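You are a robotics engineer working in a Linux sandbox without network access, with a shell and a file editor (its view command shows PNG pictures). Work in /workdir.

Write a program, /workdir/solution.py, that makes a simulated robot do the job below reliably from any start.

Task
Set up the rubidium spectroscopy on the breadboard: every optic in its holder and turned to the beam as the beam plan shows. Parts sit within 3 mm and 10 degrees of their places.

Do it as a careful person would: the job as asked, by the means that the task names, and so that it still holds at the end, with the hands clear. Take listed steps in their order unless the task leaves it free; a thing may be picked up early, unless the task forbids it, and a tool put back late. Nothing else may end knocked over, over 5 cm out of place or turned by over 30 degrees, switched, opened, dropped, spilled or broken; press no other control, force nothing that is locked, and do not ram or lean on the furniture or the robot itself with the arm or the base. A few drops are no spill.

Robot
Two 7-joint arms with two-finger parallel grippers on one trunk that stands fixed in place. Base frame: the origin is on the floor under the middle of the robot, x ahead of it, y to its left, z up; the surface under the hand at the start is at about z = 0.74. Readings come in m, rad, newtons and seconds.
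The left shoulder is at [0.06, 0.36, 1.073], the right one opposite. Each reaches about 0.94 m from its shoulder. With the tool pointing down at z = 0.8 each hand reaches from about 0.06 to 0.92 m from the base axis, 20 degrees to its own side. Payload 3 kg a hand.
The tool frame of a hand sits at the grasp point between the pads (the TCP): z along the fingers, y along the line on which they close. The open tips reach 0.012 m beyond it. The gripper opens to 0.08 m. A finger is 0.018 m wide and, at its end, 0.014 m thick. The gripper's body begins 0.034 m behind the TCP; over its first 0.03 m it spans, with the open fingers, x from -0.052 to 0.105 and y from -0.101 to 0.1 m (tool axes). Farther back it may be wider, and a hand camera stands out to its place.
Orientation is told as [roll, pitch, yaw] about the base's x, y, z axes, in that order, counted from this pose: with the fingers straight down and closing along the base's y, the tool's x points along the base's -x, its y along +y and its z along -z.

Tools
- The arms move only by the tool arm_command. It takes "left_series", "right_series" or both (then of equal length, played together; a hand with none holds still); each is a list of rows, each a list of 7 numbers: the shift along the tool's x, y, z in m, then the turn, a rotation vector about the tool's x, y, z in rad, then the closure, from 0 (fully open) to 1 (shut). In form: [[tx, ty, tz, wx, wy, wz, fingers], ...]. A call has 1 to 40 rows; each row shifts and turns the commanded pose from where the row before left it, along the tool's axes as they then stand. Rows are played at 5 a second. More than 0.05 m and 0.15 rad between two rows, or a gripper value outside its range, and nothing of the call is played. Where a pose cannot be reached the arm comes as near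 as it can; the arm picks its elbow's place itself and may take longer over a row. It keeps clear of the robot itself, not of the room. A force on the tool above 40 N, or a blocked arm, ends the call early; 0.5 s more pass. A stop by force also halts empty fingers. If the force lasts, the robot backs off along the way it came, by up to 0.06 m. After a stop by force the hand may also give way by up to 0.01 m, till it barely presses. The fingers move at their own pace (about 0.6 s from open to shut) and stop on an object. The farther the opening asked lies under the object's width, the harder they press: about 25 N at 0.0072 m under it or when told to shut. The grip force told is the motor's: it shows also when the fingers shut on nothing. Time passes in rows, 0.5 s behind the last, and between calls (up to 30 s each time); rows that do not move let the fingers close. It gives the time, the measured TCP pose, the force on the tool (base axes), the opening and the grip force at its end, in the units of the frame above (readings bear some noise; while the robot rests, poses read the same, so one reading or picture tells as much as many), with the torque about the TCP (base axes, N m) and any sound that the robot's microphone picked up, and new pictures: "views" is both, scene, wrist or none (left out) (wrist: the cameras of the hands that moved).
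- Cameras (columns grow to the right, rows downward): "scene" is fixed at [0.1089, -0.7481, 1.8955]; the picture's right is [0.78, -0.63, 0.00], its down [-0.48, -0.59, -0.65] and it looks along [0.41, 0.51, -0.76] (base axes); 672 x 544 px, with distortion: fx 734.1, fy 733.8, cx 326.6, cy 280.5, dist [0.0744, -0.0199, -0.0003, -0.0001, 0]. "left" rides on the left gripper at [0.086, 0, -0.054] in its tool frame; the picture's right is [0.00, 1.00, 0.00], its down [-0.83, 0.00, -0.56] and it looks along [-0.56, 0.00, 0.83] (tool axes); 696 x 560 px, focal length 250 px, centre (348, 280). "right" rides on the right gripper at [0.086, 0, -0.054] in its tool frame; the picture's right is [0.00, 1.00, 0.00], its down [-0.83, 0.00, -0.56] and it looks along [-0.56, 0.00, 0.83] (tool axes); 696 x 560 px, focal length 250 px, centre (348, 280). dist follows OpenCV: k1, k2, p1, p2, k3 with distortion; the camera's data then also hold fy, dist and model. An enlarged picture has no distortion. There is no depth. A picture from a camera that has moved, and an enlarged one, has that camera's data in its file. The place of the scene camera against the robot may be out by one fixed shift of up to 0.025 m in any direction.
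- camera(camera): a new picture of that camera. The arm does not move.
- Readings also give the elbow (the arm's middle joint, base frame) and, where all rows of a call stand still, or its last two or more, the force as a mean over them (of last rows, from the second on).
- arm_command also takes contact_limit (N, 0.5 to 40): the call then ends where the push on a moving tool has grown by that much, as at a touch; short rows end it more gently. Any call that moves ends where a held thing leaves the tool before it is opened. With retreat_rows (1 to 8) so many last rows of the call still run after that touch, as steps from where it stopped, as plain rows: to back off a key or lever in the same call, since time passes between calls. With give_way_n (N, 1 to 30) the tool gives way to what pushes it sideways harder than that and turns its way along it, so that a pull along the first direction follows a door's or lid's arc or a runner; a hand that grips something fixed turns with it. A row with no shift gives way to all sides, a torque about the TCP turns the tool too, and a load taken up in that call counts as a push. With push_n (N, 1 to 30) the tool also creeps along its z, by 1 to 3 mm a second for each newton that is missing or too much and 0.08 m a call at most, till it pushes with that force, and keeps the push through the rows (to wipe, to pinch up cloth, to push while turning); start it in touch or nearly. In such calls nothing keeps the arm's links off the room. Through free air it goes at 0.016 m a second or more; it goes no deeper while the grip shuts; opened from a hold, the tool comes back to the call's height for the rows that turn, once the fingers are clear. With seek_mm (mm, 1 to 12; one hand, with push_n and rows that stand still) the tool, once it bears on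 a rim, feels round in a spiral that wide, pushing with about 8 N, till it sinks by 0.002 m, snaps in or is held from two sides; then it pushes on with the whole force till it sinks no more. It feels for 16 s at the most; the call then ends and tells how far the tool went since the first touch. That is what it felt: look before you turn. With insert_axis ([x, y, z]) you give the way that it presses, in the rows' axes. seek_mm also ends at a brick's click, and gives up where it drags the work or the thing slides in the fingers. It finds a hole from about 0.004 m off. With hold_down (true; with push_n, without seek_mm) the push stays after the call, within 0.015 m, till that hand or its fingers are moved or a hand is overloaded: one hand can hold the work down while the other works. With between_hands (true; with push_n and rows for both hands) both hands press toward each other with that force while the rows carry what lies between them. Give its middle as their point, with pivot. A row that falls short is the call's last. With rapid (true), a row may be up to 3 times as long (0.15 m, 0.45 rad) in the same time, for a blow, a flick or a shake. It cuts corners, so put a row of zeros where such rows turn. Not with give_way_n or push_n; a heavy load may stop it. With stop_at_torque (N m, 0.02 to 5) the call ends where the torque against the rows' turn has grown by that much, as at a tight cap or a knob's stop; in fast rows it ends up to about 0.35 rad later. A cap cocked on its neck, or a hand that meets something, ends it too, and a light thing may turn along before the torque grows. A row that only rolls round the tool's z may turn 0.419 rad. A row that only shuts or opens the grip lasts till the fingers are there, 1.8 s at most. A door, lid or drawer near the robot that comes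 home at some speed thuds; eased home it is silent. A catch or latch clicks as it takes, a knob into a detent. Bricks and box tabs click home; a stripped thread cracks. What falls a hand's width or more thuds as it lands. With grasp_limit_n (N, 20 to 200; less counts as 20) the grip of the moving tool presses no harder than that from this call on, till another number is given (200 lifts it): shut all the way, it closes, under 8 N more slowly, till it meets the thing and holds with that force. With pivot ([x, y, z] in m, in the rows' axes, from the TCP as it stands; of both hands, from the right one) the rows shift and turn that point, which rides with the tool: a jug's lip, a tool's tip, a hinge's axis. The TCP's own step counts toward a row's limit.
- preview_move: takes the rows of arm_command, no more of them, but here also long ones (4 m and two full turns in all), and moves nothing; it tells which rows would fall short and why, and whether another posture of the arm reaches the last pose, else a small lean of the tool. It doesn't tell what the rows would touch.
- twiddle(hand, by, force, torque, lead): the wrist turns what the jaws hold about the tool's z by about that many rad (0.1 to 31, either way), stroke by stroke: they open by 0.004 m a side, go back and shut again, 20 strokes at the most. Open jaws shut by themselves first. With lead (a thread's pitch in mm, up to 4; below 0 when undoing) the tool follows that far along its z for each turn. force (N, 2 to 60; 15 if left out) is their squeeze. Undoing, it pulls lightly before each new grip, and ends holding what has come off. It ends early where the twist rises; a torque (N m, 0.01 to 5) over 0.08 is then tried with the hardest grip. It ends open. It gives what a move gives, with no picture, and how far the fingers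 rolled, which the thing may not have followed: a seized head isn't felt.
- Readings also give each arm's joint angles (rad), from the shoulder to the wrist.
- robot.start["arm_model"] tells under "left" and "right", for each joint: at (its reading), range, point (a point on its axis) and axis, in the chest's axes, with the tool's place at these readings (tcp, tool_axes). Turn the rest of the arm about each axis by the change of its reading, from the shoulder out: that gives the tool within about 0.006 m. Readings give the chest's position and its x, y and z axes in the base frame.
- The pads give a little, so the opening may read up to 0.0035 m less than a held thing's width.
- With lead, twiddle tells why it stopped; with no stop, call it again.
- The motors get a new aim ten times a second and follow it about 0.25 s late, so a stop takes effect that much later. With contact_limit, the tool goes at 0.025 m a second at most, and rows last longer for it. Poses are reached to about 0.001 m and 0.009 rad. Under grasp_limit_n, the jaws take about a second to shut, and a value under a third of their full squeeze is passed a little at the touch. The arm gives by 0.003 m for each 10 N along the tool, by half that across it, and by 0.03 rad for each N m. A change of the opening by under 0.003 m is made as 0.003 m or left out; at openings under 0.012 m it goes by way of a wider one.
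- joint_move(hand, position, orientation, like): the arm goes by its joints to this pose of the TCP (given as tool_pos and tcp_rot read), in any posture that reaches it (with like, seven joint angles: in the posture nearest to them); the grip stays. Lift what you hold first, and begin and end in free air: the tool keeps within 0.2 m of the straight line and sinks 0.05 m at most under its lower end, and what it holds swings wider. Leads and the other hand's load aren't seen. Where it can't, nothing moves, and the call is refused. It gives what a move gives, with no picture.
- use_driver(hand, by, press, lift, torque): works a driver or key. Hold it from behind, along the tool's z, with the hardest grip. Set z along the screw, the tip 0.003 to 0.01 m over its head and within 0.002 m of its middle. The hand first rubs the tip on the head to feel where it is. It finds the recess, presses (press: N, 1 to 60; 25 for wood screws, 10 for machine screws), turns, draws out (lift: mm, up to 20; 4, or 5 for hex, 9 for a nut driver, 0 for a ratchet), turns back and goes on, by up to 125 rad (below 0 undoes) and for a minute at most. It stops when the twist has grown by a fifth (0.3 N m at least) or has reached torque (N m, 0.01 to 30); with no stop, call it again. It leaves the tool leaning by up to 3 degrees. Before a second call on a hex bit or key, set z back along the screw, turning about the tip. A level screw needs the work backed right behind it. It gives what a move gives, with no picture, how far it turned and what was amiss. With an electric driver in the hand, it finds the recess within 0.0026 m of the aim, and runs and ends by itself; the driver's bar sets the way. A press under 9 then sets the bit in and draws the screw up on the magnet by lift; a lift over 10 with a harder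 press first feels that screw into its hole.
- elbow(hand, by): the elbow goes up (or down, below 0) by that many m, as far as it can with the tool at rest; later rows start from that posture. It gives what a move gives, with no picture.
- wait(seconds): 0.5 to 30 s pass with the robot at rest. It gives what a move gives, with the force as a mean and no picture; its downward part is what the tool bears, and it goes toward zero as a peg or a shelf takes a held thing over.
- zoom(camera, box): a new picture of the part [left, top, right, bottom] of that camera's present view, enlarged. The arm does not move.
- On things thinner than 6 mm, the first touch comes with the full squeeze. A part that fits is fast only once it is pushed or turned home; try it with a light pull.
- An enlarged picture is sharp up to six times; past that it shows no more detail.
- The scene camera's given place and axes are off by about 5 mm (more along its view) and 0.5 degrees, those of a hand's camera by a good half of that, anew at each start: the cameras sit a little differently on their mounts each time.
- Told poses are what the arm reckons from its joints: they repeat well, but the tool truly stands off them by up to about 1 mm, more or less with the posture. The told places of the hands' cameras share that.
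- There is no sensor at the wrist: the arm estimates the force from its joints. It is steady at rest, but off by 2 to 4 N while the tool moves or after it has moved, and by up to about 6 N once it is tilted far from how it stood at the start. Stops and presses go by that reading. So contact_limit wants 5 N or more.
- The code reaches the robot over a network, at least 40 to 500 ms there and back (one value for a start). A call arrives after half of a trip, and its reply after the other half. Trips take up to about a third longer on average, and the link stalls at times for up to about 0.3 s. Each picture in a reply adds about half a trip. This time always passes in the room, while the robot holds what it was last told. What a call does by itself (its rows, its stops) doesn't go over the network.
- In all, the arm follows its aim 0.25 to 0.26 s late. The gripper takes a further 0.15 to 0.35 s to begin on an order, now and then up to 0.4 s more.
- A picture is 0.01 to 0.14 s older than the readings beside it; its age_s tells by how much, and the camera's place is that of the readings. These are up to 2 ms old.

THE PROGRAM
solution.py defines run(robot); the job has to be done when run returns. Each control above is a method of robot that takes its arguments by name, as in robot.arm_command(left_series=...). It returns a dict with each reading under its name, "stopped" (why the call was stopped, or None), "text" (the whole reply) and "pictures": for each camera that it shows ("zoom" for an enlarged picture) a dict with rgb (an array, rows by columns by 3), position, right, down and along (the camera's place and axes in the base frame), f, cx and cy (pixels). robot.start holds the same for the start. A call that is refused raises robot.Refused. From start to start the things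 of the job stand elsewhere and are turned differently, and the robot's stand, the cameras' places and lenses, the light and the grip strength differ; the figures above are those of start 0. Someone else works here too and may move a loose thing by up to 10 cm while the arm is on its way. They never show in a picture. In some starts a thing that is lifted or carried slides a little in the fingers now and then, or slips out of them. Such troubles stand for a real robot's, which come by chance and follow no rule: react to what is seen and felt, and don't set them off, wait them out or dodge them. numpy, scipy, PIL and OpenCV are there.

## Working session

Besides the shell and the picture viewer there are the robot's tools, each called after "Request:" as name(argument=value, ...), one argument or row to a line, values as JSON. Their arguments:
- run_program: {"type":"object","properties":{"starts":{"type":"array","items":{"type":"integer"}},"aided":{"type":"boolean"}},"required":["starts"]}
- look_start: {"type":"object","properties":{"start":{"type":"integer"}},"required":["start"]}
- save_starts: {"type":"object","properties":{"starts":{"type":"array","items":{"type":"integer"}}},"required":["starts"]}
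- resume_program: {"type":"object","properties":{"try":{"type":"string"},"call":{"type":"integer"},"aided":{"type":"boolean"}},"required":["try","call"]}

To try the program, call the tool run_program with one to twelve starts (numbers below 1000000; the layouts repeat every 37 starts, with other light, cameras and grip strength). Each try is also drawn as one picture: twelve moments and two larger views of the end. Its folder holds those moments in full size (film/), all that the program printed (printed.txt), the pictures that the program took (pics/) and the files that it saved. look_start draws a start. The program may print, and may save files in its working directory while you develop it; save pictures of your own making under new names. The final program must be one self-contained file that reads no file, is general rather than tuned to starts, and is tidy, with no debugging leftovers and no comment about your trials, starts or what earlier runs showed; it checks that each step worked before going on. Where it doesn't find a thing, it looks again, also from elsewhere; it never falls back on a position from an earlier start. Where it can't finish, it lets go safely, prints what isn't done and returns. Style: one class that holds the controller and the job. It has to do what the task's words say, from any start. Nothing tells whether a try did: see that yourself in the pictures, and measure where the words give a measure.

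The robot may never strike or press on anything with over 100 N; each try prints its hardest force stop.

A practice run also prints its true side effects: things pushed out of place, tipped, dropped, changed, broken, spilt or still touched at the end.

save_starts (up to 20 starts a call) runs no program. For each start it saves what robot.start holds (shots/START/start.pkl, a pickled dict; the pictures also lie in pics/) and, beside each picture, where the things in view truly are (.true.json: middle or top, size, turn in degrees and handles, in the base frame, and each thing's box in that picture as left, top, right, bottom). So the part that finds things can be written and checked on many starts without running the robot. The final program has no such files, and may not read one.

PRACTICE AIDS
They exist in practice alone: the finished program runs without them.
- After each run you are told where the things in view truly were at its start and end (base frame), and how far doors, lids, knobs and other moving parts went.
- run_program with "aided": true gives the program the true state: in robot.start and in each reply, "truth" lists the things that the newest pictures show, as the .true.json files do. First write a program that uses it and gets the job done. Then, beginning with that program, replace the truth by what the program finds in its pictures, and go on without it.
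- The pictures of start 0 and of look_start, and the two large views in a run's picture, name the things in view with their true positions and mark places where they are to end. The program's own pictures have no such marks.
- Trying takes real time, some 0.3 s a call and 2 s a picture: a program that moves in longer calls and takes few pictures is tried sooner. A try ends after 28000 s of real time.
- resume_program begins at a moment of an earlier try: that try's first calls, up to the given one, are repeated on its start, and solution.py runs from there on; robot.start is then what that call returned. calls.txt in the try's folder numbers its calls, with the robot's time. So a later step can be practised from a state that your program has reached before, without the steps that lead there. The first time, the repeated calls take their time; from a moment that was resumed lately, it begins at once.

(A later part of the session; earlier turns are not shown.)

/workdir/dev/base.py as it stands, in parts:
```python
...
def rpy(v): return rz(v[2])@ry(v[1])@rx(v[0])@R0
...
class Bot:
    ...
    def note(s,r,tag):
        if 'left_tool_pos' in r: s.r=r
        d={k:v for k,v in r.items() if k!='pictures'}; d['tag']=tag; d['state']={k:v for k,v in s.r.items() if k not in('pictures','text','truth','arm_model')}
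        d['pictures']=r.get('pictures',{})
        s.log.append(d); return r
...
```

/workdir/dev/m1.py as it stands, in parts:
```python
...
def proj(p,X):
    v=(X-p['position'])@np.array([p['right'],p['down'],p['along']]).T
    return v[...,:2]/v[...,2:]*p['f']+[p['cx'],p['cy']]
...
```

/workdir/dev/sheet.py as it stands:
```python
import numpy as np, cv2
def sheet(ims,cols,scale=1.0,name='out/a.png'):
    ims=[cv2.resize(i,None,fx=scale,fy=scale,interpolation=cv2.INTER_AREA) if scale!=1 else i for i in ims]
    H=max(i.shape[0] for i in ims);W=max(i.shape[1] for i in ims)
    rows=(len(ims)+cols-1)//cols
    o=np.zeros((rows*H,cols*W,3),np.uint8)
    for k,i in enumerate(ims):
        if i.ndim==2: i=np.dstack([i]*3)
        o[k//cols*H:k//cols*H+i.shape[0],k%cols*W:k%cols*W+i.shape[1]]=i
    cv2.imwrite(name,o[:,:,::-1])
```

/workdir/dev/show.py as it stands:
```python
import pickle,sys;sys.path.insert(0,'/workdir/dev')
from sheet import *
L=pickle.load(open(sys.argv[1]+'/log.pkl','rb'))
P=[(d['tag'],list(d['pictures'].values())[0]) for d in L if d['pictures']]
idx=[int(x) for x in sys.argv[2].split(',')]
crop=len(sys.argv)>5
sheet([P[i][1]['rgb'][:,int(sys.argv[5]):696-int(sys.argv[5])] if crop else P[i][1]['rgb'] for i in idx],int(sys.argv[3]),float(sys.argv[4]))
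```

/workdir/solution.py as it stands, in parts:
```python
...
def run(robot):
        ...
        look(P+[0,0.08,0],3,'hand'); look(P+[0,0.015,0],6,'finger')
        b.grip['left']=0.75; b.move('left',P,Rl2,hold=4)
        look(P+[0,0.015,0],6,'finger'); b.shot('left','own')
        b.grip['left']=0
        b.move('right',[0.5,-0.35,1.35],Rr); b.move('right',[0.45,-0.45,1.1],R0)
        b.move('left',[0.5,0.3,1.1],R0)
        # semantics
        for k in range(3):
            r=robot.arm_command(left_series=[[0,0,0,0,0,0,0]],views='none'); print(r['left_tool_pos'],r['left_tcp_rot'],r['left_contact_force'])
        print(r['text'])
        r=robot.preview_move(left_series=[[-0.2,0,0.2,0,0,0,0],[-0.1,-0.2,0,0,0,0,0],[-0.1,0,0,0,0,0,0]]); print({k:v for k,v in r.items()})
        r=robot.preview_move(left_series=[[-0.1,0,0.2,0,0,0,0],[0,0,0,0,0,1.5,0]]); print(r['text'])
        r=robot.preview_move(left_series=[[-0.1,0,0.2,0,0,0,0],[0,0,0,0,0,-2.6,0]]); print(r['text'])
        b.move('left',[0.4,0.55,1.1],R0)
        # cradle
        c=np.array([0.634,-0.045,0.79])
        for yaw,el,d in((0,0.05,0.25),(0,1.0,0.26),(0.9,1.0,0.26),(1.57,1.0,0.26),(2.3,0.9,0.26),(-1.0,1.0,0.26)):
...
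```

View /workdir/out/a.png

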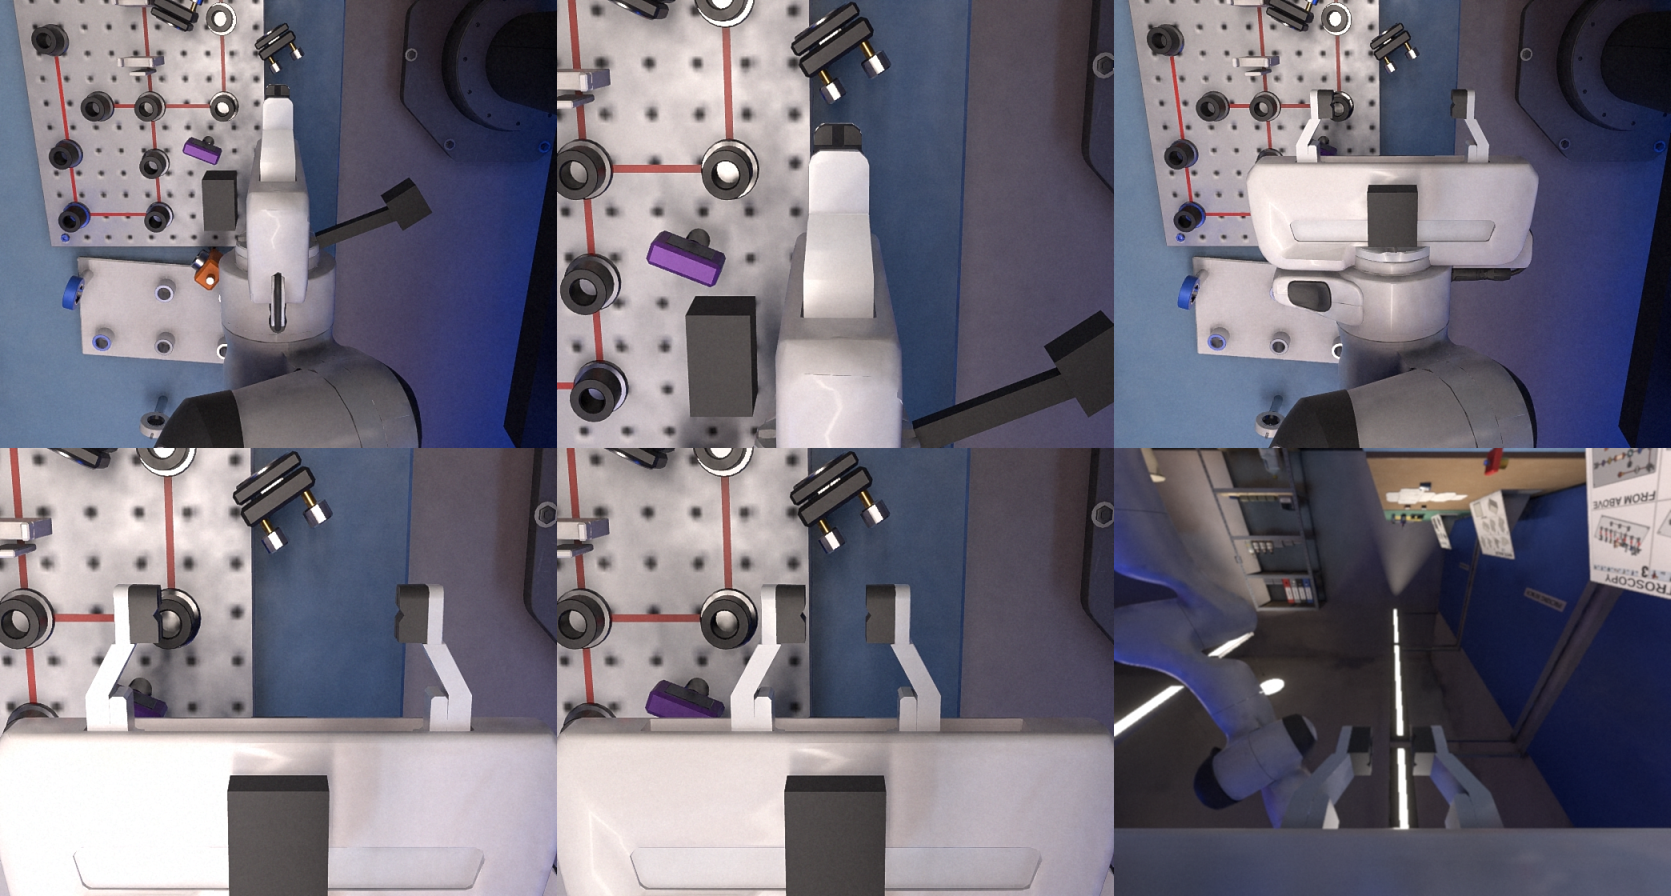

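```bash
cd /workdir; cat > dev/m2.py <<'EOF'
import pickle,sys,numpy as np,cv2
sys.path.insert(0,'dev')
from base import *
from sheet import sheet
L=pickle.load(open('runs/005_start0/log.pkl','rb'))
D=[d for d in L if d['pictures']]
def proj(p,X):
    v=(X-p['position'])@np.array([p['right'],p['down'],p['along']]).T
    return v[...,:2]/v[...,2:]*p['f']+[p['cx'],p['cy']]
def plane(d,axis,a0,a1,z0,z1,res,off=0,grid=10):
    p=list(d['pictures'].values())[0]; s=d['state']
    t=np.array(s['left_tool_pos']);R=rpy(s['left_tcp_rot'])
    A,Z=np.meshgrid(np.arange(a0,a1,res),np.arange(z0,z1,res))
    X=np.zeros(A.shape+(3,));X[...,axis]=A;X[...,2]=Z;X[...,1-axis]=off
    uv=proj(p,X*1e-3@R.T+t).astype(np.float32)-0.5
    im=cv2.remap(p['rgb'],uv[...,0],uv[...,1],cv2.INTER_CUBIC)
    for a in range(int(np.ceil(a0/grid))*grid,a1,grid):
        x=int((a-a0)/res); im[::3,x]=(0,255,0); cv2.putText(im,str(a),(x+1,10),0,0.35,(255,255,0))
    for z in range(int(np.ceil(z0/grid))*grid,z1,grid):
        y=int((z-z0)/res); im[y,::3]=(0,255,0); cv2.putText(im,str(z),(0,y-1),0,0.35,(255,255,0))
    return im
sheet([plane(D[0],0,-120,140,-260,20,0.4,0,20),plane(D[2],1,-130,130,-260,20,0.4,0,20),plane(D[4],1,-50,50,-60,20,0.15,0,5)],3)
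EOF
python3 dev/m2.py
```

```text
(no output)
```

View /workdir/out/a.png

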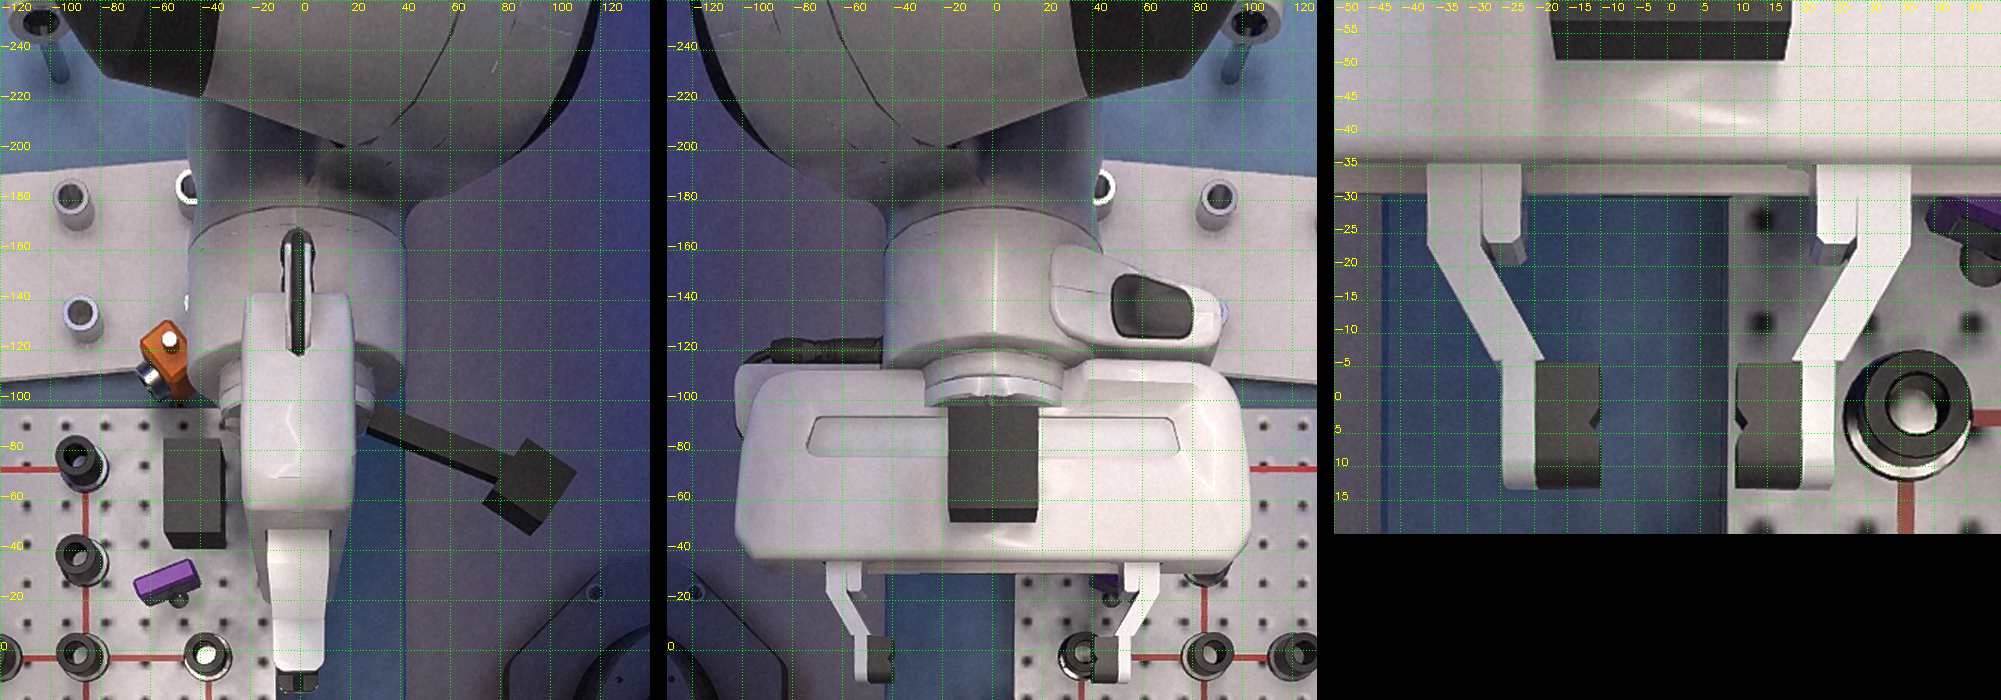

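```bash
cd /workdir
cat > dev/m3.py <<'EOF'
import pickle,sys,numpy as np,re
sys.path.insert(0,'dev')
from base import *
L=pickle.load(open('runs/004_start0/log.pkl','rb'))
t=open('runs/004_start0/printed.txt').read()
rows=re.findall(r'move (\w+) \[(.*?)\] err mm \[(.*?)\] rad (\S+)',t)
for h in('right','left'):
    E=np.array([[float(x) for x in r[2].split()] for r in rows if r[0]==h])
    print(h,E.std(0),np.diff(E,axis=0).std(0)); print(E[:14].T)
seen=set()
for run in('004','005'):
  for d in pickle.load(open(f'runs/{run}_start0/log.pkl','rb')):
    for t in d.get('truth',[]):
        if t['name'] not in seen and not any(k in t['name'] for k in('mirror','wave','iris','dump','lens','filter','cube','photo','colli','cell')): seen.add(t['name']); print(t)
EOF
python3 dev/m3.py; python3 dev/show.py runs/005_start0 6,7,8,9,10,13 3 0.8 60
```

```text
right [1.00968355 0.67623314 0.81507816] [1.09154393 1.01305878 0.67401308]
[[ 0.2 -0.8  0.5 -0.4  0.   0.8 -0.2  0.3  0.5  0.7  0.5 -0.7 -0.1 -0.6]
 [-0.2  0.5 -0.6  0.   0.1  0.3 -0.4 -0.7 -0.3  0.1 -0.4 -0.1 -0.7 -0.6]
 [ 0.4 -0.8 -0.4  0.2 -0.  -0.1  0.2 -0.  -0.   0.6  0.8  1.4  0.9  1.2]]
left [0.76058457 0.70695749 0.42558457] [0.7970218  1.00917315 0.58480563]
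[[ 0.5  1.1  0.2  0.7  0.9  1.   0.6  1.   1.1  1.2  2.   2.1  1.6  1.4]
 [ 0.   0.6 -1.3 -1.4 -0.3  0.1  0.   0.3 -0.2 -0.3  0.  -0.6 -0.3 -1.3]
 [-0.8  0.6 -0.4  0.1  0.9  0.2  0.8  0.6  0.1 -0.1  0.1  0.3  0.4  0.3]]
{'name': 'post stand', 'centre': [0.628, -0.372, 0.755], 'size': [0.132, 0.29, 0.031], 'yaw': -92.0, 'tilt': 0, 'foot_top_z': [0.74, 0.771]}
{'name': 'beam plan', 'centre': [0.999, 0.194, 0.873], 'size': [0.42, 0.19, 0.265], 'yaw': -81.0, 'tilt': 0, 'foot_top_z': [0.74, 1.005]}
{'name': 'spectroscopy leaflet', 'centre': [0.949, -0.294, 0.873], 'size': [0.42, 0.193, 0.265], 'yaw': -87.0, 'tilt': 0, 'foot_top_z': [0.74, 1.005]}
```

View /workdir/out/a.png

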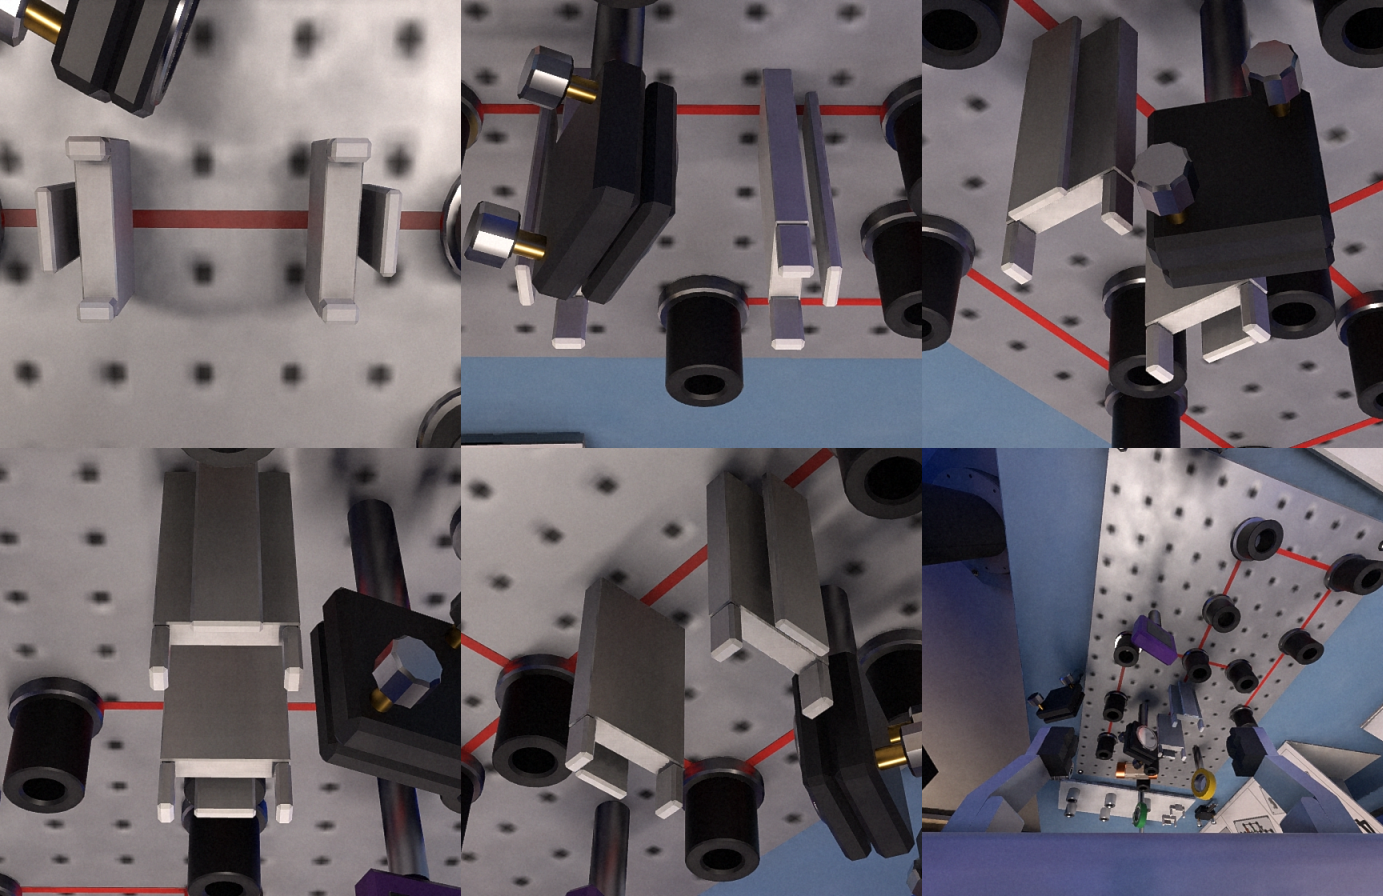

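```bash
cd /workdir
cat > dev/geo.py <<'EOF'
import cv2
import numpy as np
from types import SimpleNamespace as Record
from scipy.spatial import ConvexHull
from scipy.spatial.transform import Rotation

MM = 0.001
X, Y, Z = np.eye(3)


def unit(v):
    return v / np.maximum(np.linalg.norm(v, axis=-1, keepdims=True), 1e-12)


def turn(vector):
    return Rotation.from_rotvec(vector).as_matrix()


def turn_of(matrix):
    return Rotation.from_matrix(matrix).as_rotvec()


def frame(position=(0, 0, 0), axes=np.eye(3)):
    pose = np.eye(4)
    pose[:3, :3], pose[:3, 3] = axes, position
    return pose


def inverse(pose):
    return frame(-pose[:3, :3].T @ pose[:3, 3], pose[:3, :3].T)


def carry(pose, points):
    return points @ pose[:3, :3].T + pose[:3, 3]


def solid(corners, tone=None):
    """A convex body, from its corners in mm."""
    hull = ConvexHull(np.asarray(corners, float) * MM)
    corners = hull.points
    planes = hull.equations[np.unique(hull.equations.round(5) + 0.0, axis=0, return_index=True)[1]]
    edges, skin = [], []
    for k, triangle in enumerate(hull.simplices):
        for side, other in enumerate(hull.neighbors[k]):
            if other > k and hull.equations[k, :3] @ hull.equations[other, :3] < 0.9999:
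                a, b = corners[np.delete(triangle, side)]
                length = np.linalg.norm(b - a)
                count = int(np.clip(np.ceil(length / 0.003), 1, 40))
                edges += [[*(a + (b - a) * (i + 0.5) / count), *unit(b - a), *hull.equations[k, :3],
                           *hull.equations[other, :3], length / count] for i in range(count)]
    triangles = corners[hull.simplices]
    areas = np.linalg.norm(np.cross(triangles[:, 1] - triangles[:, 0], triangles[:, 2] - triangles[:, 0]), axis=1)
    count = int(np.clip(hull.area / 0.003 ** 2, 12, 1500))
    which = np.searchsorted(np.cumsum(areas) / areas.sum(), (np.arange(count) + 0.5) / count)
    weights = np.random.default_rng(0).dirichlet(np.ones(3), count)
    skin = np.c_[np.einsum('ni,nij->nj', weights, triangles[which]), hull.equations[which, :3]]
    return Record(corners=corners, planes=planes, edges=np.array(edges), skin=skin, tone=tone)


def box(centre, size, tone=None, chamfer=0.0):
    signs = np.array([[i, j, k] for i in (-1, 1) for j in (-1, 1) for k in (-1, 1)])
    halves = np.array(size) / 2 - chamfer * (1 - np.eye(3)[:3 if chamfer else 1])
    return solid(np.concatenate([signs * half for half in halves]) + centre, tone)


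def rod(centre, axis, diameter, length, tone=None, sides=24):
    angles = (np.arange(sides) + 0.5) * 2 * np.pi / sides
    u, v = np.roll(axis, 1), np.roll(axis, 2)
    ring = (np.outer(np.cos(angles), u) + np.outer(np.sin(angles), v)) * diameter / 2
    return solid(np.concatenate([ring + axis * length / 2, ring - axis * length / 2]) + centre, tone)


def shape(*solids):
    """Several solids as one rigid body."""
    most = max(len(s.planes) for s in solids)
    corners = np.concatenate([s.corners for s in solids])
    centre = (corners.min(0) + corners.max(0)) / 2
    return Record(solids=solids, corners=corners, centre=centre,
                  radius=np.linalg.norm(corners - centre, axis=1).max(),
                  planes=np.array([np.resize(s.planes, (most, 4)) for s in solids]),
                  opaque=np.array([s.tone != 'glass' for s in solids]),
                  edges=np.concatenate([s.edges for s in solids]),
                  edge_owner=np.concatenate([np.full(len(s.edges), k) for k, s in enumerate(solids)]),
                  skin=np.concatenate([s.skin for s in solids]),
                  skin_owner=np.concatenate([np.full(len(s.skin), k) for k, s in enumerate(solids)]))


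def crossed(planes, points, eye):
    """For each point and solid: does the solid lie between the point and the eye?"""
    start = planes[..., :3] @ points.T + planes[..., 3:]
    end = (planes[..., :3] @ eye + planes[..., 3])[..., None]
    with np.errstate(divide='ignore', invalid='ignore'):
        at = start / (start - end)
    enter = np.where(start > 0, np.where(end > 0, 1, at), 0).max(1)
    leave = np.where((start <= 0) & (end > 0), at, 1).min(1)
    return leave - enter > 2e-3


def outline(body, eye, most=400):
    """The visible edges of a body: points, the directions across them, and which are silhouettes."""
    edges = body.edges
    ray = eye - edges[:, :3]
    first, second = (ray * edges[:, 6:9]).sum(1) > 0, (ray * edges[:, 9:12]).sum(1) > 0
    rim = first != second
    crease = first & second & ((edges[:, 6:9] * edges[:, 9:12]).sum(1) < 0.8)
    keep = np.flatnonzero(rim | crease)
    length = np.cumsum(edges[keep, 12] * np.linalg.norm(np.cross(edges[keep, 3:6], unit(ray[keep])), axis=1))
    keep = keep[np.unique(np.searchsorted(length, (np.arange(most) + 0.5) / most * length[-1]))]
    hidden = crossed(body.planes, edges[keep, :3], eye) & body.opaque[:, None]
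    hidden[body.edge_owner[keep], np.arange(len(keep))] = False
    keep = keep[~hidden.any(0)]
    across = unit(np.cross(edges[keep, 3:6], ray[keep]))
    across *= np.sign((across * (edges[keep, 6:9] + edges[keep, 9:12])).sum(1))[:, None]
    return edges[keep, :3], across, rim[keep], body.edge_owner[keep]


def project(view, points):
    """Pixels and depths of base-frame points in a picture."""
    local = (points - view.pose[:3, 3]) @ view.pose[:3, :3]
    depth = np.maximum(local[..., 2], 1e-3)
    return local[..., :2] / depth[..., None] * view.f + view.centre, depth


def sample(image, pixels, border=0):
    flat = pixels.reshape(-1, 2).astype(np.float32)
    grid = np.resize(flat, (len(flat) // 1024 + 1, 1024, 2))
    values = cv2.remap(image, grid, None, cv2.INTER_LINEAR, borderValue=border)
    return values.reshape(-1, *image.shape[2:])[:len(flat)].reshape(pixels.shape[:-1] + image.shape[2:])
EOF
cat > dev/cal.py <<'EOF'
import pickle,sys
sys.path.insert(0,'/workdir/dev')
from geo import *
from base import rpy
from scipy.optimize import least_squares
def load(run):
    out=[]
    for d in pickle.load(open(f'/workdir/runs/{run}/log.pkl','rb')):
        for k,p in d['pictures'].items():
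            s=d['state']; hand=min(('left','right'),key=lambda h:np.linalg.norm(np.array(s[h+'_tool_pos'])-p['position']))
            A=np.array([p['right'],p['down'],p['along']]).T; u,_,vt=np.linalg.svd(A)
            told=frame(p['position'],u@vt)
            out.append(Record(rgb=p['rgb'],told=told,pose=told,f=p['f'],centre=np.array([p['cx'],p['cy']])-0.5,hand=hand,tag=d['tag'],state=s,truth=d.get('truth')))
    return out
DOTS=np.array([[(i-4.5)*25,(j-8.5)*25,0] for i in range(10) for j in range(18) if not(i in(0,9) and j in(0,17))])*MM
def dots(view,board,reach=7):
    res=0.5; n=int((reach+8)/res); g=np.arange(-n,n+1)*res*MM
    off=np.stack([*np.meshgrid(g,g,indexing='ij'),np.zeros((len(g),len(g)))],-1)
    px,dep=project(view,carry(board,DOTS)); ok=(px>20).all(1)&(px<[676,540 if view.f>300 else 340]).all(1)
    ok&=view.f/dep*np.abs(unit(carry(board,DOTS)-view.pose[:3,3])[:,2])>500
    grey=np.log(view.rgb.astype(np.float32).mean(2)+8)
    out=[]
    for d in DOTS[ok]:
        p=sample(grey,project(view,carry(board,d+off))[0])
        r=cv2.GaussianBlur(p,(0,0),3/res)-cv2.GaussianBlur(p,(0,0),1.2/res)
        m=int(reach/res); w=r[n-m:n+m+1,n-m:n+m+1]; i,j=np.unravel_index(w.argmax(),w.shape)
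        if min(i,j)==0 or max(i,j)==2*m or w.max()<0.1: continue
        i+=n-m;j+=n-m
        ring=p[i-15:i+16,j-15:j+16][np.hypot(*np.mgrid[-15:16,-15:16]).round()==14]
        if ring.std()>0.12: continue
        di=0.5*(r[i-1,j]-r[i+1,j])/(r[i-1,j]-2*r[i,j]+r[i+1,j]);dj=0.5*(r[i,j-1]-r[i,j+1])/(r[i,j-1]-2*r[i,j]+r[i,j+1])
        out.append([*d,*project(view,carry(board,d+np.array([i+di-n,j+dj-n,0])*res*MM))[0]])
    return np.array(out).reshape(-1,5)
def tw(x): return frame(x[:3],turn(x[3:6]))
def calibrate(V,board,zfree=True):
    x=np.zeros(16)
    for it in range(3):
        B=board@frame(x[12:15],turn(Z*x[15]))
        F=[(v,dots(v,B,9 if it==0 else 4)) for v in V]; F=[(v,d) for v,d in F if len(d)>=5]
        def res(x):
            B=board@frame(x[12:15],turn(Z*x[15])); r=[]
            for v in V: v.pose=v.told@tw(x[:6] if v.hand=='left' else x[6:12])
            for v,d in F:
                px,dep=project(v,carry(B,d[:,:3])); r.append(((px-d[:,3:])*dep[:,None]/v.f/MM).ravel()/np.sqrt(max(len(d)/10,1)))
            return np.concatenate(r+[x[:3]/0.005,x[6:9]/0.005,[x[14]/(0.01 if zfree else 0.0001)]])
        s=least_squares(res,x,loss='soft_l1',f_scale=0.3,x_scale=0.001); x=s.x; res(x)
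    B=board@frame(x[12:15],turn(Z*x[15]))
    print('left',(x[:6]*1e3).round(1),'right',(x[6:12]*1e3).round(1),'board',B[:3,3].round(4),turn_of(B[:3,:3]).round(4))
    return B,F
if __name__=='__main__':
    V=load('004_start0')+load('005_start0')[6:11]
    B,F=calibrate(V,frame([0.635,-0.039,0.753]))
    for v,d in F:
        px,dep=project(v,carry(B,d[:,:3])); e=(px-d[:,3:])*dep[:,None]/v.f/MM
        print(v.hand[0],len(d),np.median(e,0).round(2),(1.48*np.median(abs(e-np.median(e,0)),0)).round(2),end=' | ')
    pickle.dump((V,B),open('out/cal0.pkl','wb'))
EOF
python3 dev/cal.py
```

```text
left [ 0.7  0.4 -0.5  3.5 -2.9  0.5] right [-0.1  0.5  1.   0.7  0.5 -2.6] board [ 0.6353 -0.0393  0.7504] [0. 0. 0.]
r 87 [-0.71  0.68] [0.31 0.2 ] | r 53 [-0.12 -0.06] [0.13 0.14] | r 96 [ 1.1  -0.38] [0.27 0.22] | r 58 [-0.06  0.17] [0.17 0.18] | r 87 [ 0.84 -0.17] [0.15 0.14] | r 56 [0.05 0.16] [0.13 0.17] | r 18 [0.11 0.13] [0.11 0.09] | r 14 [0.26 0.07] [0.22 0.07] | r 14 [-0.32  0.56] [0.11 0.15] | r 7 [-0.58 -0.13] [0.07 0.18] | r 14 [-0.59  0.01] [0.21 0.07] | r 15 [ 0.02 -0.  ] [0.16 0.22] | r 9 [0.21 0.44] [0.16 0.07] | r 5 [0.32 0.05] [0.08 0.22] | r 8 [ 0.7  -0.16] [0.11 0.07] | r 11 [0.16 0.06] [0.16 0.09] | r 5 [0.06 0.45] [0.12 0.17] | r 10 [-0.42 -0.39] [0.07 0.09] | r 10 [-0.09 -0.1 ] [0.12 0.1 ] | r 11 [0.26 0.09] [0.15 0.1 ] | r 7 [0.18 0.27] [0.11 0.09] | r 13 [-1.12 -0.23] [0.13 0.06] | r 19 [-0.05  0.19] [0.14 0.1 ] | r 15 [0.29 0.08] [0.1  0.12] | r 20 [-0.07  0.12] [0.14 0.24] | r 13 [ 0.16 -0.22] [0.15 0.11] | r 9 [-0.1   0.11] [0.38 0.22] | r 13 [-0.21  0.03] [0.14 0.13] | r 7 [ 0.17 -0.19] [0.15 0.23] | r 11 [-0.26 -0.24] [0.12 0.12] | r 14 [-0.49 -0.12] [0.24 0.11] | r 15 [-0.19 -0.37] [0.16 0.11] | r 24 [0.02 0.06] [0.17 0.19] | l 93 [-0.05  0.34] [0.13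 0.16] | l 55 [0.18 0.21] [0.14 0.14] | l 10 [-0.14  0.26] [0.11 0.08] | l 14 [ 0.21 -0.01] [0.18 0.12] | l 5 [0.12 0.02] [0.16 0.03] | l 7 [ 0.27 -0.22] [0.12 0.18] | l 22 [ 0.68 -0.29] [0.2  0.12] | l 17 [0.07 0.18] [0.19 0.13] | l 18 [ 0.01 -0.09] [0.15 0.1 ] | l 15 [-0.47  0.15] [0.07 0.24] | l 9 [-0.06  0.08] [0.06 0.13] | l 10 [-0.04  0.11] [0.15 0.15] | l 12 [ 0.1  -0.25] [0.18 0.06] | l 12 [-0.11 -0.15] [0.18 0.07] | l 21 [-0.11 -0.11] [0.15 0.18] | l 27 [-0.34 -0.22] [0.14 0.24] | r 9 [-0.11 -1.35] [0.04 0.19] | r 5 [ 0.1  -0.34] [0.1  0.07] | r 10 [0.39 0.22] [0.17 0.05] | r 19 [-0.65  0.05] [0.12 0.15] | r 11 [ 0.32 -0.41] [0.13 0.32] | 
```

```bash
cd /workdir; cat > dev/m4.py <<'EOF'
import sys; sys.path.insert(0,'dev')
from cal import *
V,B=pickle.load(open('out/cal0.pkl','rb'))
F=[(v,dots(v,B,4)) for v in V]; F=[(v,d) for v,d in F if len(d)>=8]
# per-view PnP with shared pitch ratio, f scale, distortion
for hand in('left','right'):
  G=[(v,d) for v,d in F if v.hand==hand]
  def res(x):
    r=[]
    for k,(v,d) in enumerate(G):
        P=v.pose@tw(x[6+6*k:12+6*k]); L=carry(inverse(P),carry(B,d[:,:3]*[1+x[0],1,1])); n=L[:,:2]/L[:,2:]
        n=n*(1+x[2]*(n**2).sum(1,keepdims=True))+x[3:5]*0
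        r.append(((n*v.f*(1+x[1])+v.centre-d[:,3:])*L[:,2:]/v.f/MM).ravel())
    return np.concatenate(r+[x[3:6],x[6:]/0.02])
  s=least_squares(res,np.zeros(6+6*len(G)),loss='soft_l1',f_scale=0.2,x_scale=1e-3)
  print(hand,s.x[:3],np.median(abs(s.fun)))
def res(x):
    BB=B@frame(x[12:15],turn(Z*x[15])); r=[]
    for v,d in F:
        if v.f<300: continue
        w=Record(**vars(v)); w.pose=v.pose@tw(x[:6] if v.hand=='left' else x[6:12])
        px,dep=project(w,carry(BB,d[:,:3]*(1+x[16]))); r.append(((px-d[:,3:])*dep[:,None]/v.f/MM).ravel()/np.sqrt(max(len(d)/10,1)))
    return np.concatenate(r)
s=least_squares(res,np.zeros(17),loss='soft_l1',f_scale=0.3,x_scale=1e-3); print((s.x*1e3).round(2))
EOF
python3 dev/m4.py
```

```text
left [ 0.00043513  0.00105803 -0.00075228] 0.06495937835347834
right [-0.00039902  0.00034001 -0.00021537] 0.0687524421789127
[ 0.07  0.99 -1.35  0.28 -0.09 -0.05  0.28  0.69 -1.3  -0.72 -0.98 -0.12
  0.02  0.05  1.63 -0.02  0.22]
```

```bash
cd /workdir; cat > dev/models.py <<'EOF'
from geo import *
POST = rod((0, 0, 19), Z, 12.7, 38, 'steel')


def ring(tone, *more):
    return shape(rod((0, 0, 57), Y, 38, 12, tone, 32), POST, *more)


SHAPES = {
    'collimator': shape(box((0, 0, 55), (30, 14, 34), 'red', 1.5), rod((0, -17, 57), Y, 14, 20, 'brass'),
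                        rod((0, 13, 57), Y, 8, 12, 'steel', 8), POST),
    'iris': ring('silver', rod((0, 0, 79), Z, 3.5, 7, 'steel', 8)),
    'mirror': shape(box((0, 1, 57), (38, 8, 38), 'black', 1.5), box((0, -7, 57), (36, 6, 36), 'black', 1.2),
                    rod((-12, 20, 69), Y, 12, 8, 'steel', 10), rod((12, 20, 45), Y, 12, 8, 'steel', 10),
                    rod((-12, 10.5, 69), Y, 5, 11, 'brass', 8), rod((12, 10.5, 45), Y, 5, 11, 'brass', 8), POST),
    'dump': shape(rod((0, 1.5, 57), Y, 22, 25, 'grey'), rod((0, -12.5, 57), Y, 20, 3, 'steel'),
                  *[rod((0, y, 57), Y, 26, 1.6, 'grey') for y in (-1.5, 4, 9.5)], box((0, 0, 43), (12, 12, 10), 'grey'), POST),
    'blue waveplate': ring('blue'), 'yellow waveplate': ring('yellow'), 'lens': ring('green'),
    'cube': shape(box((0, 0, 42), (34, 34, 8), 'teal', 1.5), box((0, 0, 56.5), (21, 21, 21), 'glass'),
                  solid([[s * 9 + t, s * 9 - t, z] for s in (-1, 1) for t in (-1, 1) for z in (66.8, 67.4)], 'black'), POST),
    'cell': shape(rod((-28, 0, 0), X, 25, 14, 'copper'), rod((28, 0, 0), X, 25, 14, 'copper'), rod((0, 0, 0), X, 24, 42, 'glass')),
    'filter': shape(box((0, 0, 56), (36, 9, 36), 'purple', 1.5), POST),
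    'photodiode': shape(box((0, 0, 59), (32, 24, 42), 'orange', 2), rod((0, -16.5, 57), Y, 20, 9, 'steel'),
                        rod((0, 0, 85), Z, 9, 10, 'steel', 12), POST),
}
NAMES={'rubidium vapour cell':'cell','mirror mount':'mirror','green lens holder':'lens','red beam collimator':'collimator','beam dump':'dump','orange photodiode':'photodiode','white iris':'iris','purple filter holder':'filter','splitter cube':'cube','blue waveplate':'blue waveplate','yellow waveplate':'yellow waveplate'}
EOF
cat > dev/fit.py <<'EOF'
from geo import *
def prep(v):
    if not hasattr(v,'log'): v.log=cv2.GaussianBlur(np.log(v.rgb.astype(np.float32)+14),(0,0),0.9)
def contour(body,pose,view,most=400):
    pts,across,rim,owner=outline(body,carry(inverse(pose),view.pose[:3,3]),most)
    pts=carry(pose,pts); across=across@pose[:3,:3].T
    px,dep=project(view,pts); n=unit(project(view,pts+across*1e-4)[0]-px)
    return pts,across,px,n,dep,rim,owner
def edges_at(view,px,n,dep,sigma):
    spread=np.maximum(sigma*view.f/dep,0.8); w=int(np.ceil(2.5*np.median(spread)))+2
    d=np.arange(-w,w+1.0)
    prof=sample(view.log,px[:,None]+n[:,None]*d[:,None],np.nan)
    g=np.nan_to_num(np.linalg.norm(prof[:,2:]-prof[:,:-2],axis=2))
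    a,b,c=g[:,:-2],g[:,1:-1],g[:,2:]
    peak=(b>a)&(b>=c); at=d[2:-2]+0.5*(a-c)/np.minimum(a-2*b+c,-1e-6)*peak
    wt=peak*b**2/(b**2+0.15**2)*np.exp(-0.5*(at/spread[:,None])**2)
    tot=wt.sum(1)
    return (wt*at).sum(1)/(tot+1e-9), tot/(tot+0.3)
def refine(body,pose,views,slack=(.01,.01,.01,.3,.3,.3),scales=(3,3,2,2,1.2,1.2,.7,.7,.4,.4,.3)):
    x=np.zeros(6); c0=carry(pose,body.centre); P=pose
    for s in scales:
        H=np.diag(1/np.array(slack)**2); g=-H@x; c=c0+x[:3]
        for v in views:
            prep(v); pts,ac,px,n,dep,rim,_=contour(body,P,v)
            off,w=edges_at(v,px,n,dep,s*MM)
            per=((project(v,pts+ac*1e-4)[0]-px)*n).sum(1)/1e-4
            J=np.c_[ac,np.cross(pts-c,ac)]; w=w*np.where(rim,1,0.5)/(s*MM+dep/v.f)**2*0.2
            H+=J.T@(J*w[:,None]); g+=J.T@(w*off/per)
        x+=np.linalg.solve(H,g)*1.3
        P=frame(c0+x[:3],turn(x[3:]))@frame(-c0)@pose
    return P
def draw(body,pose,v,im=None,col=(0,255,0),k=1):
    im=cv2.resize(np.uint8(255*(v.rgb/255)**0.65),None,fx=k,fy=k,interpolation=cv2.INTER_CUBIC) if im is None else im
    _,_,px,n,_,rim,_=contour(body,pose,v,3000)
    for p,r in zip(px,rim): cv2.circle(im,tuple(np.round(((p+.5)*k-.5)*16).astype(int)),16,col if r else (255,0,255),-1,cv2.LINE_AA,4)
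    return im
EOF
cat > dev/m5.py <<'EOF'
import sys; sys.path.insert(0,'dev')
from cal import *
from models import *
from fit import *
from sheet import sheet
import os
if not os.path.exists('out/cal1.pkl'):
    V=load('004_start0')+load('005_start0')[6:11]
    B,F=calibrate([v for v in V if v.f>300],frame([0.635,-0.039,0.753]),False)
    pickle.dump((V,B),open('out/cal1.pkl','wb'))
V,B=pickle.load(open('out/cal1.pkl','rb'))
ims=[]
for first in map(int,sys.argv[1].split(',')):
    tag=V[first].tag; vs=[v for v in V if v.tag==tag]; body=SHAPES[NAMES[tag[0]]]
    R=turn(Z*np.radians(tag[2]))@turn(X*np.radians(tag[3]))
    P=frame(np.array(tag[1])-R@(body.centre*[0,0,1]),R)
    Q=refine(body,P,vs)
    print(tag,'shift local',(R.T@(Q[:3,3]-P[:3,3])*1e3).round(1),'foot',Q[:3,3].round(4),'rot',np.degrees(turn_of(R.T@Q[:3,:3])).round(1))
    for v in vs:
        Qv=refine(body,Q,[v],(.0007,.0007,.0007,.001,.001,.001),(1,.7,.5,.4,.3))
        c=project(v,carry(Qv,body.centre))[0].astype(int); im=draw(body,Qv,v)
        ims.append(cv2.getRectSubPix(im,(340,400),(float(c[0]),float(c[1]))))
sheet(ims,4,1.25)
EOF
python3 dev/m5.py 18,22,33
```

```text
left [ 0.8  1.9 -2.7  3.8 -3.   0.7] right [ 0.2  1.7 -1.1  0.1 -0.4 -2.6] board [ 0.6353 -0.0392  0.753 ] [0.     0.     0.0001]
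('mirror mount', [0.498, -0.033, 0.778], 33.0, 0) shift local [ 1.2 -7.6  0.3] foot [ 0.5032 -0.0387  0.7403] rot [-4.7 -0.3 -2. ]
('red beam collimator', [0.696, -0.479, 0.776], 78.0, 0) shift local [ 0.4  4.9 -0. ] foot [ 0.6913 -0.4776  0.74  ] rot [0.3 0.1 0.1]
('beam dump', [0.503, -0.174, 0.774], 97.0, 0) shift local [ 0.6 -2.6  0.9] foot [ 0.5055 -0.1731  0.7399] rot [-2.  -0.1 -0.5]
```

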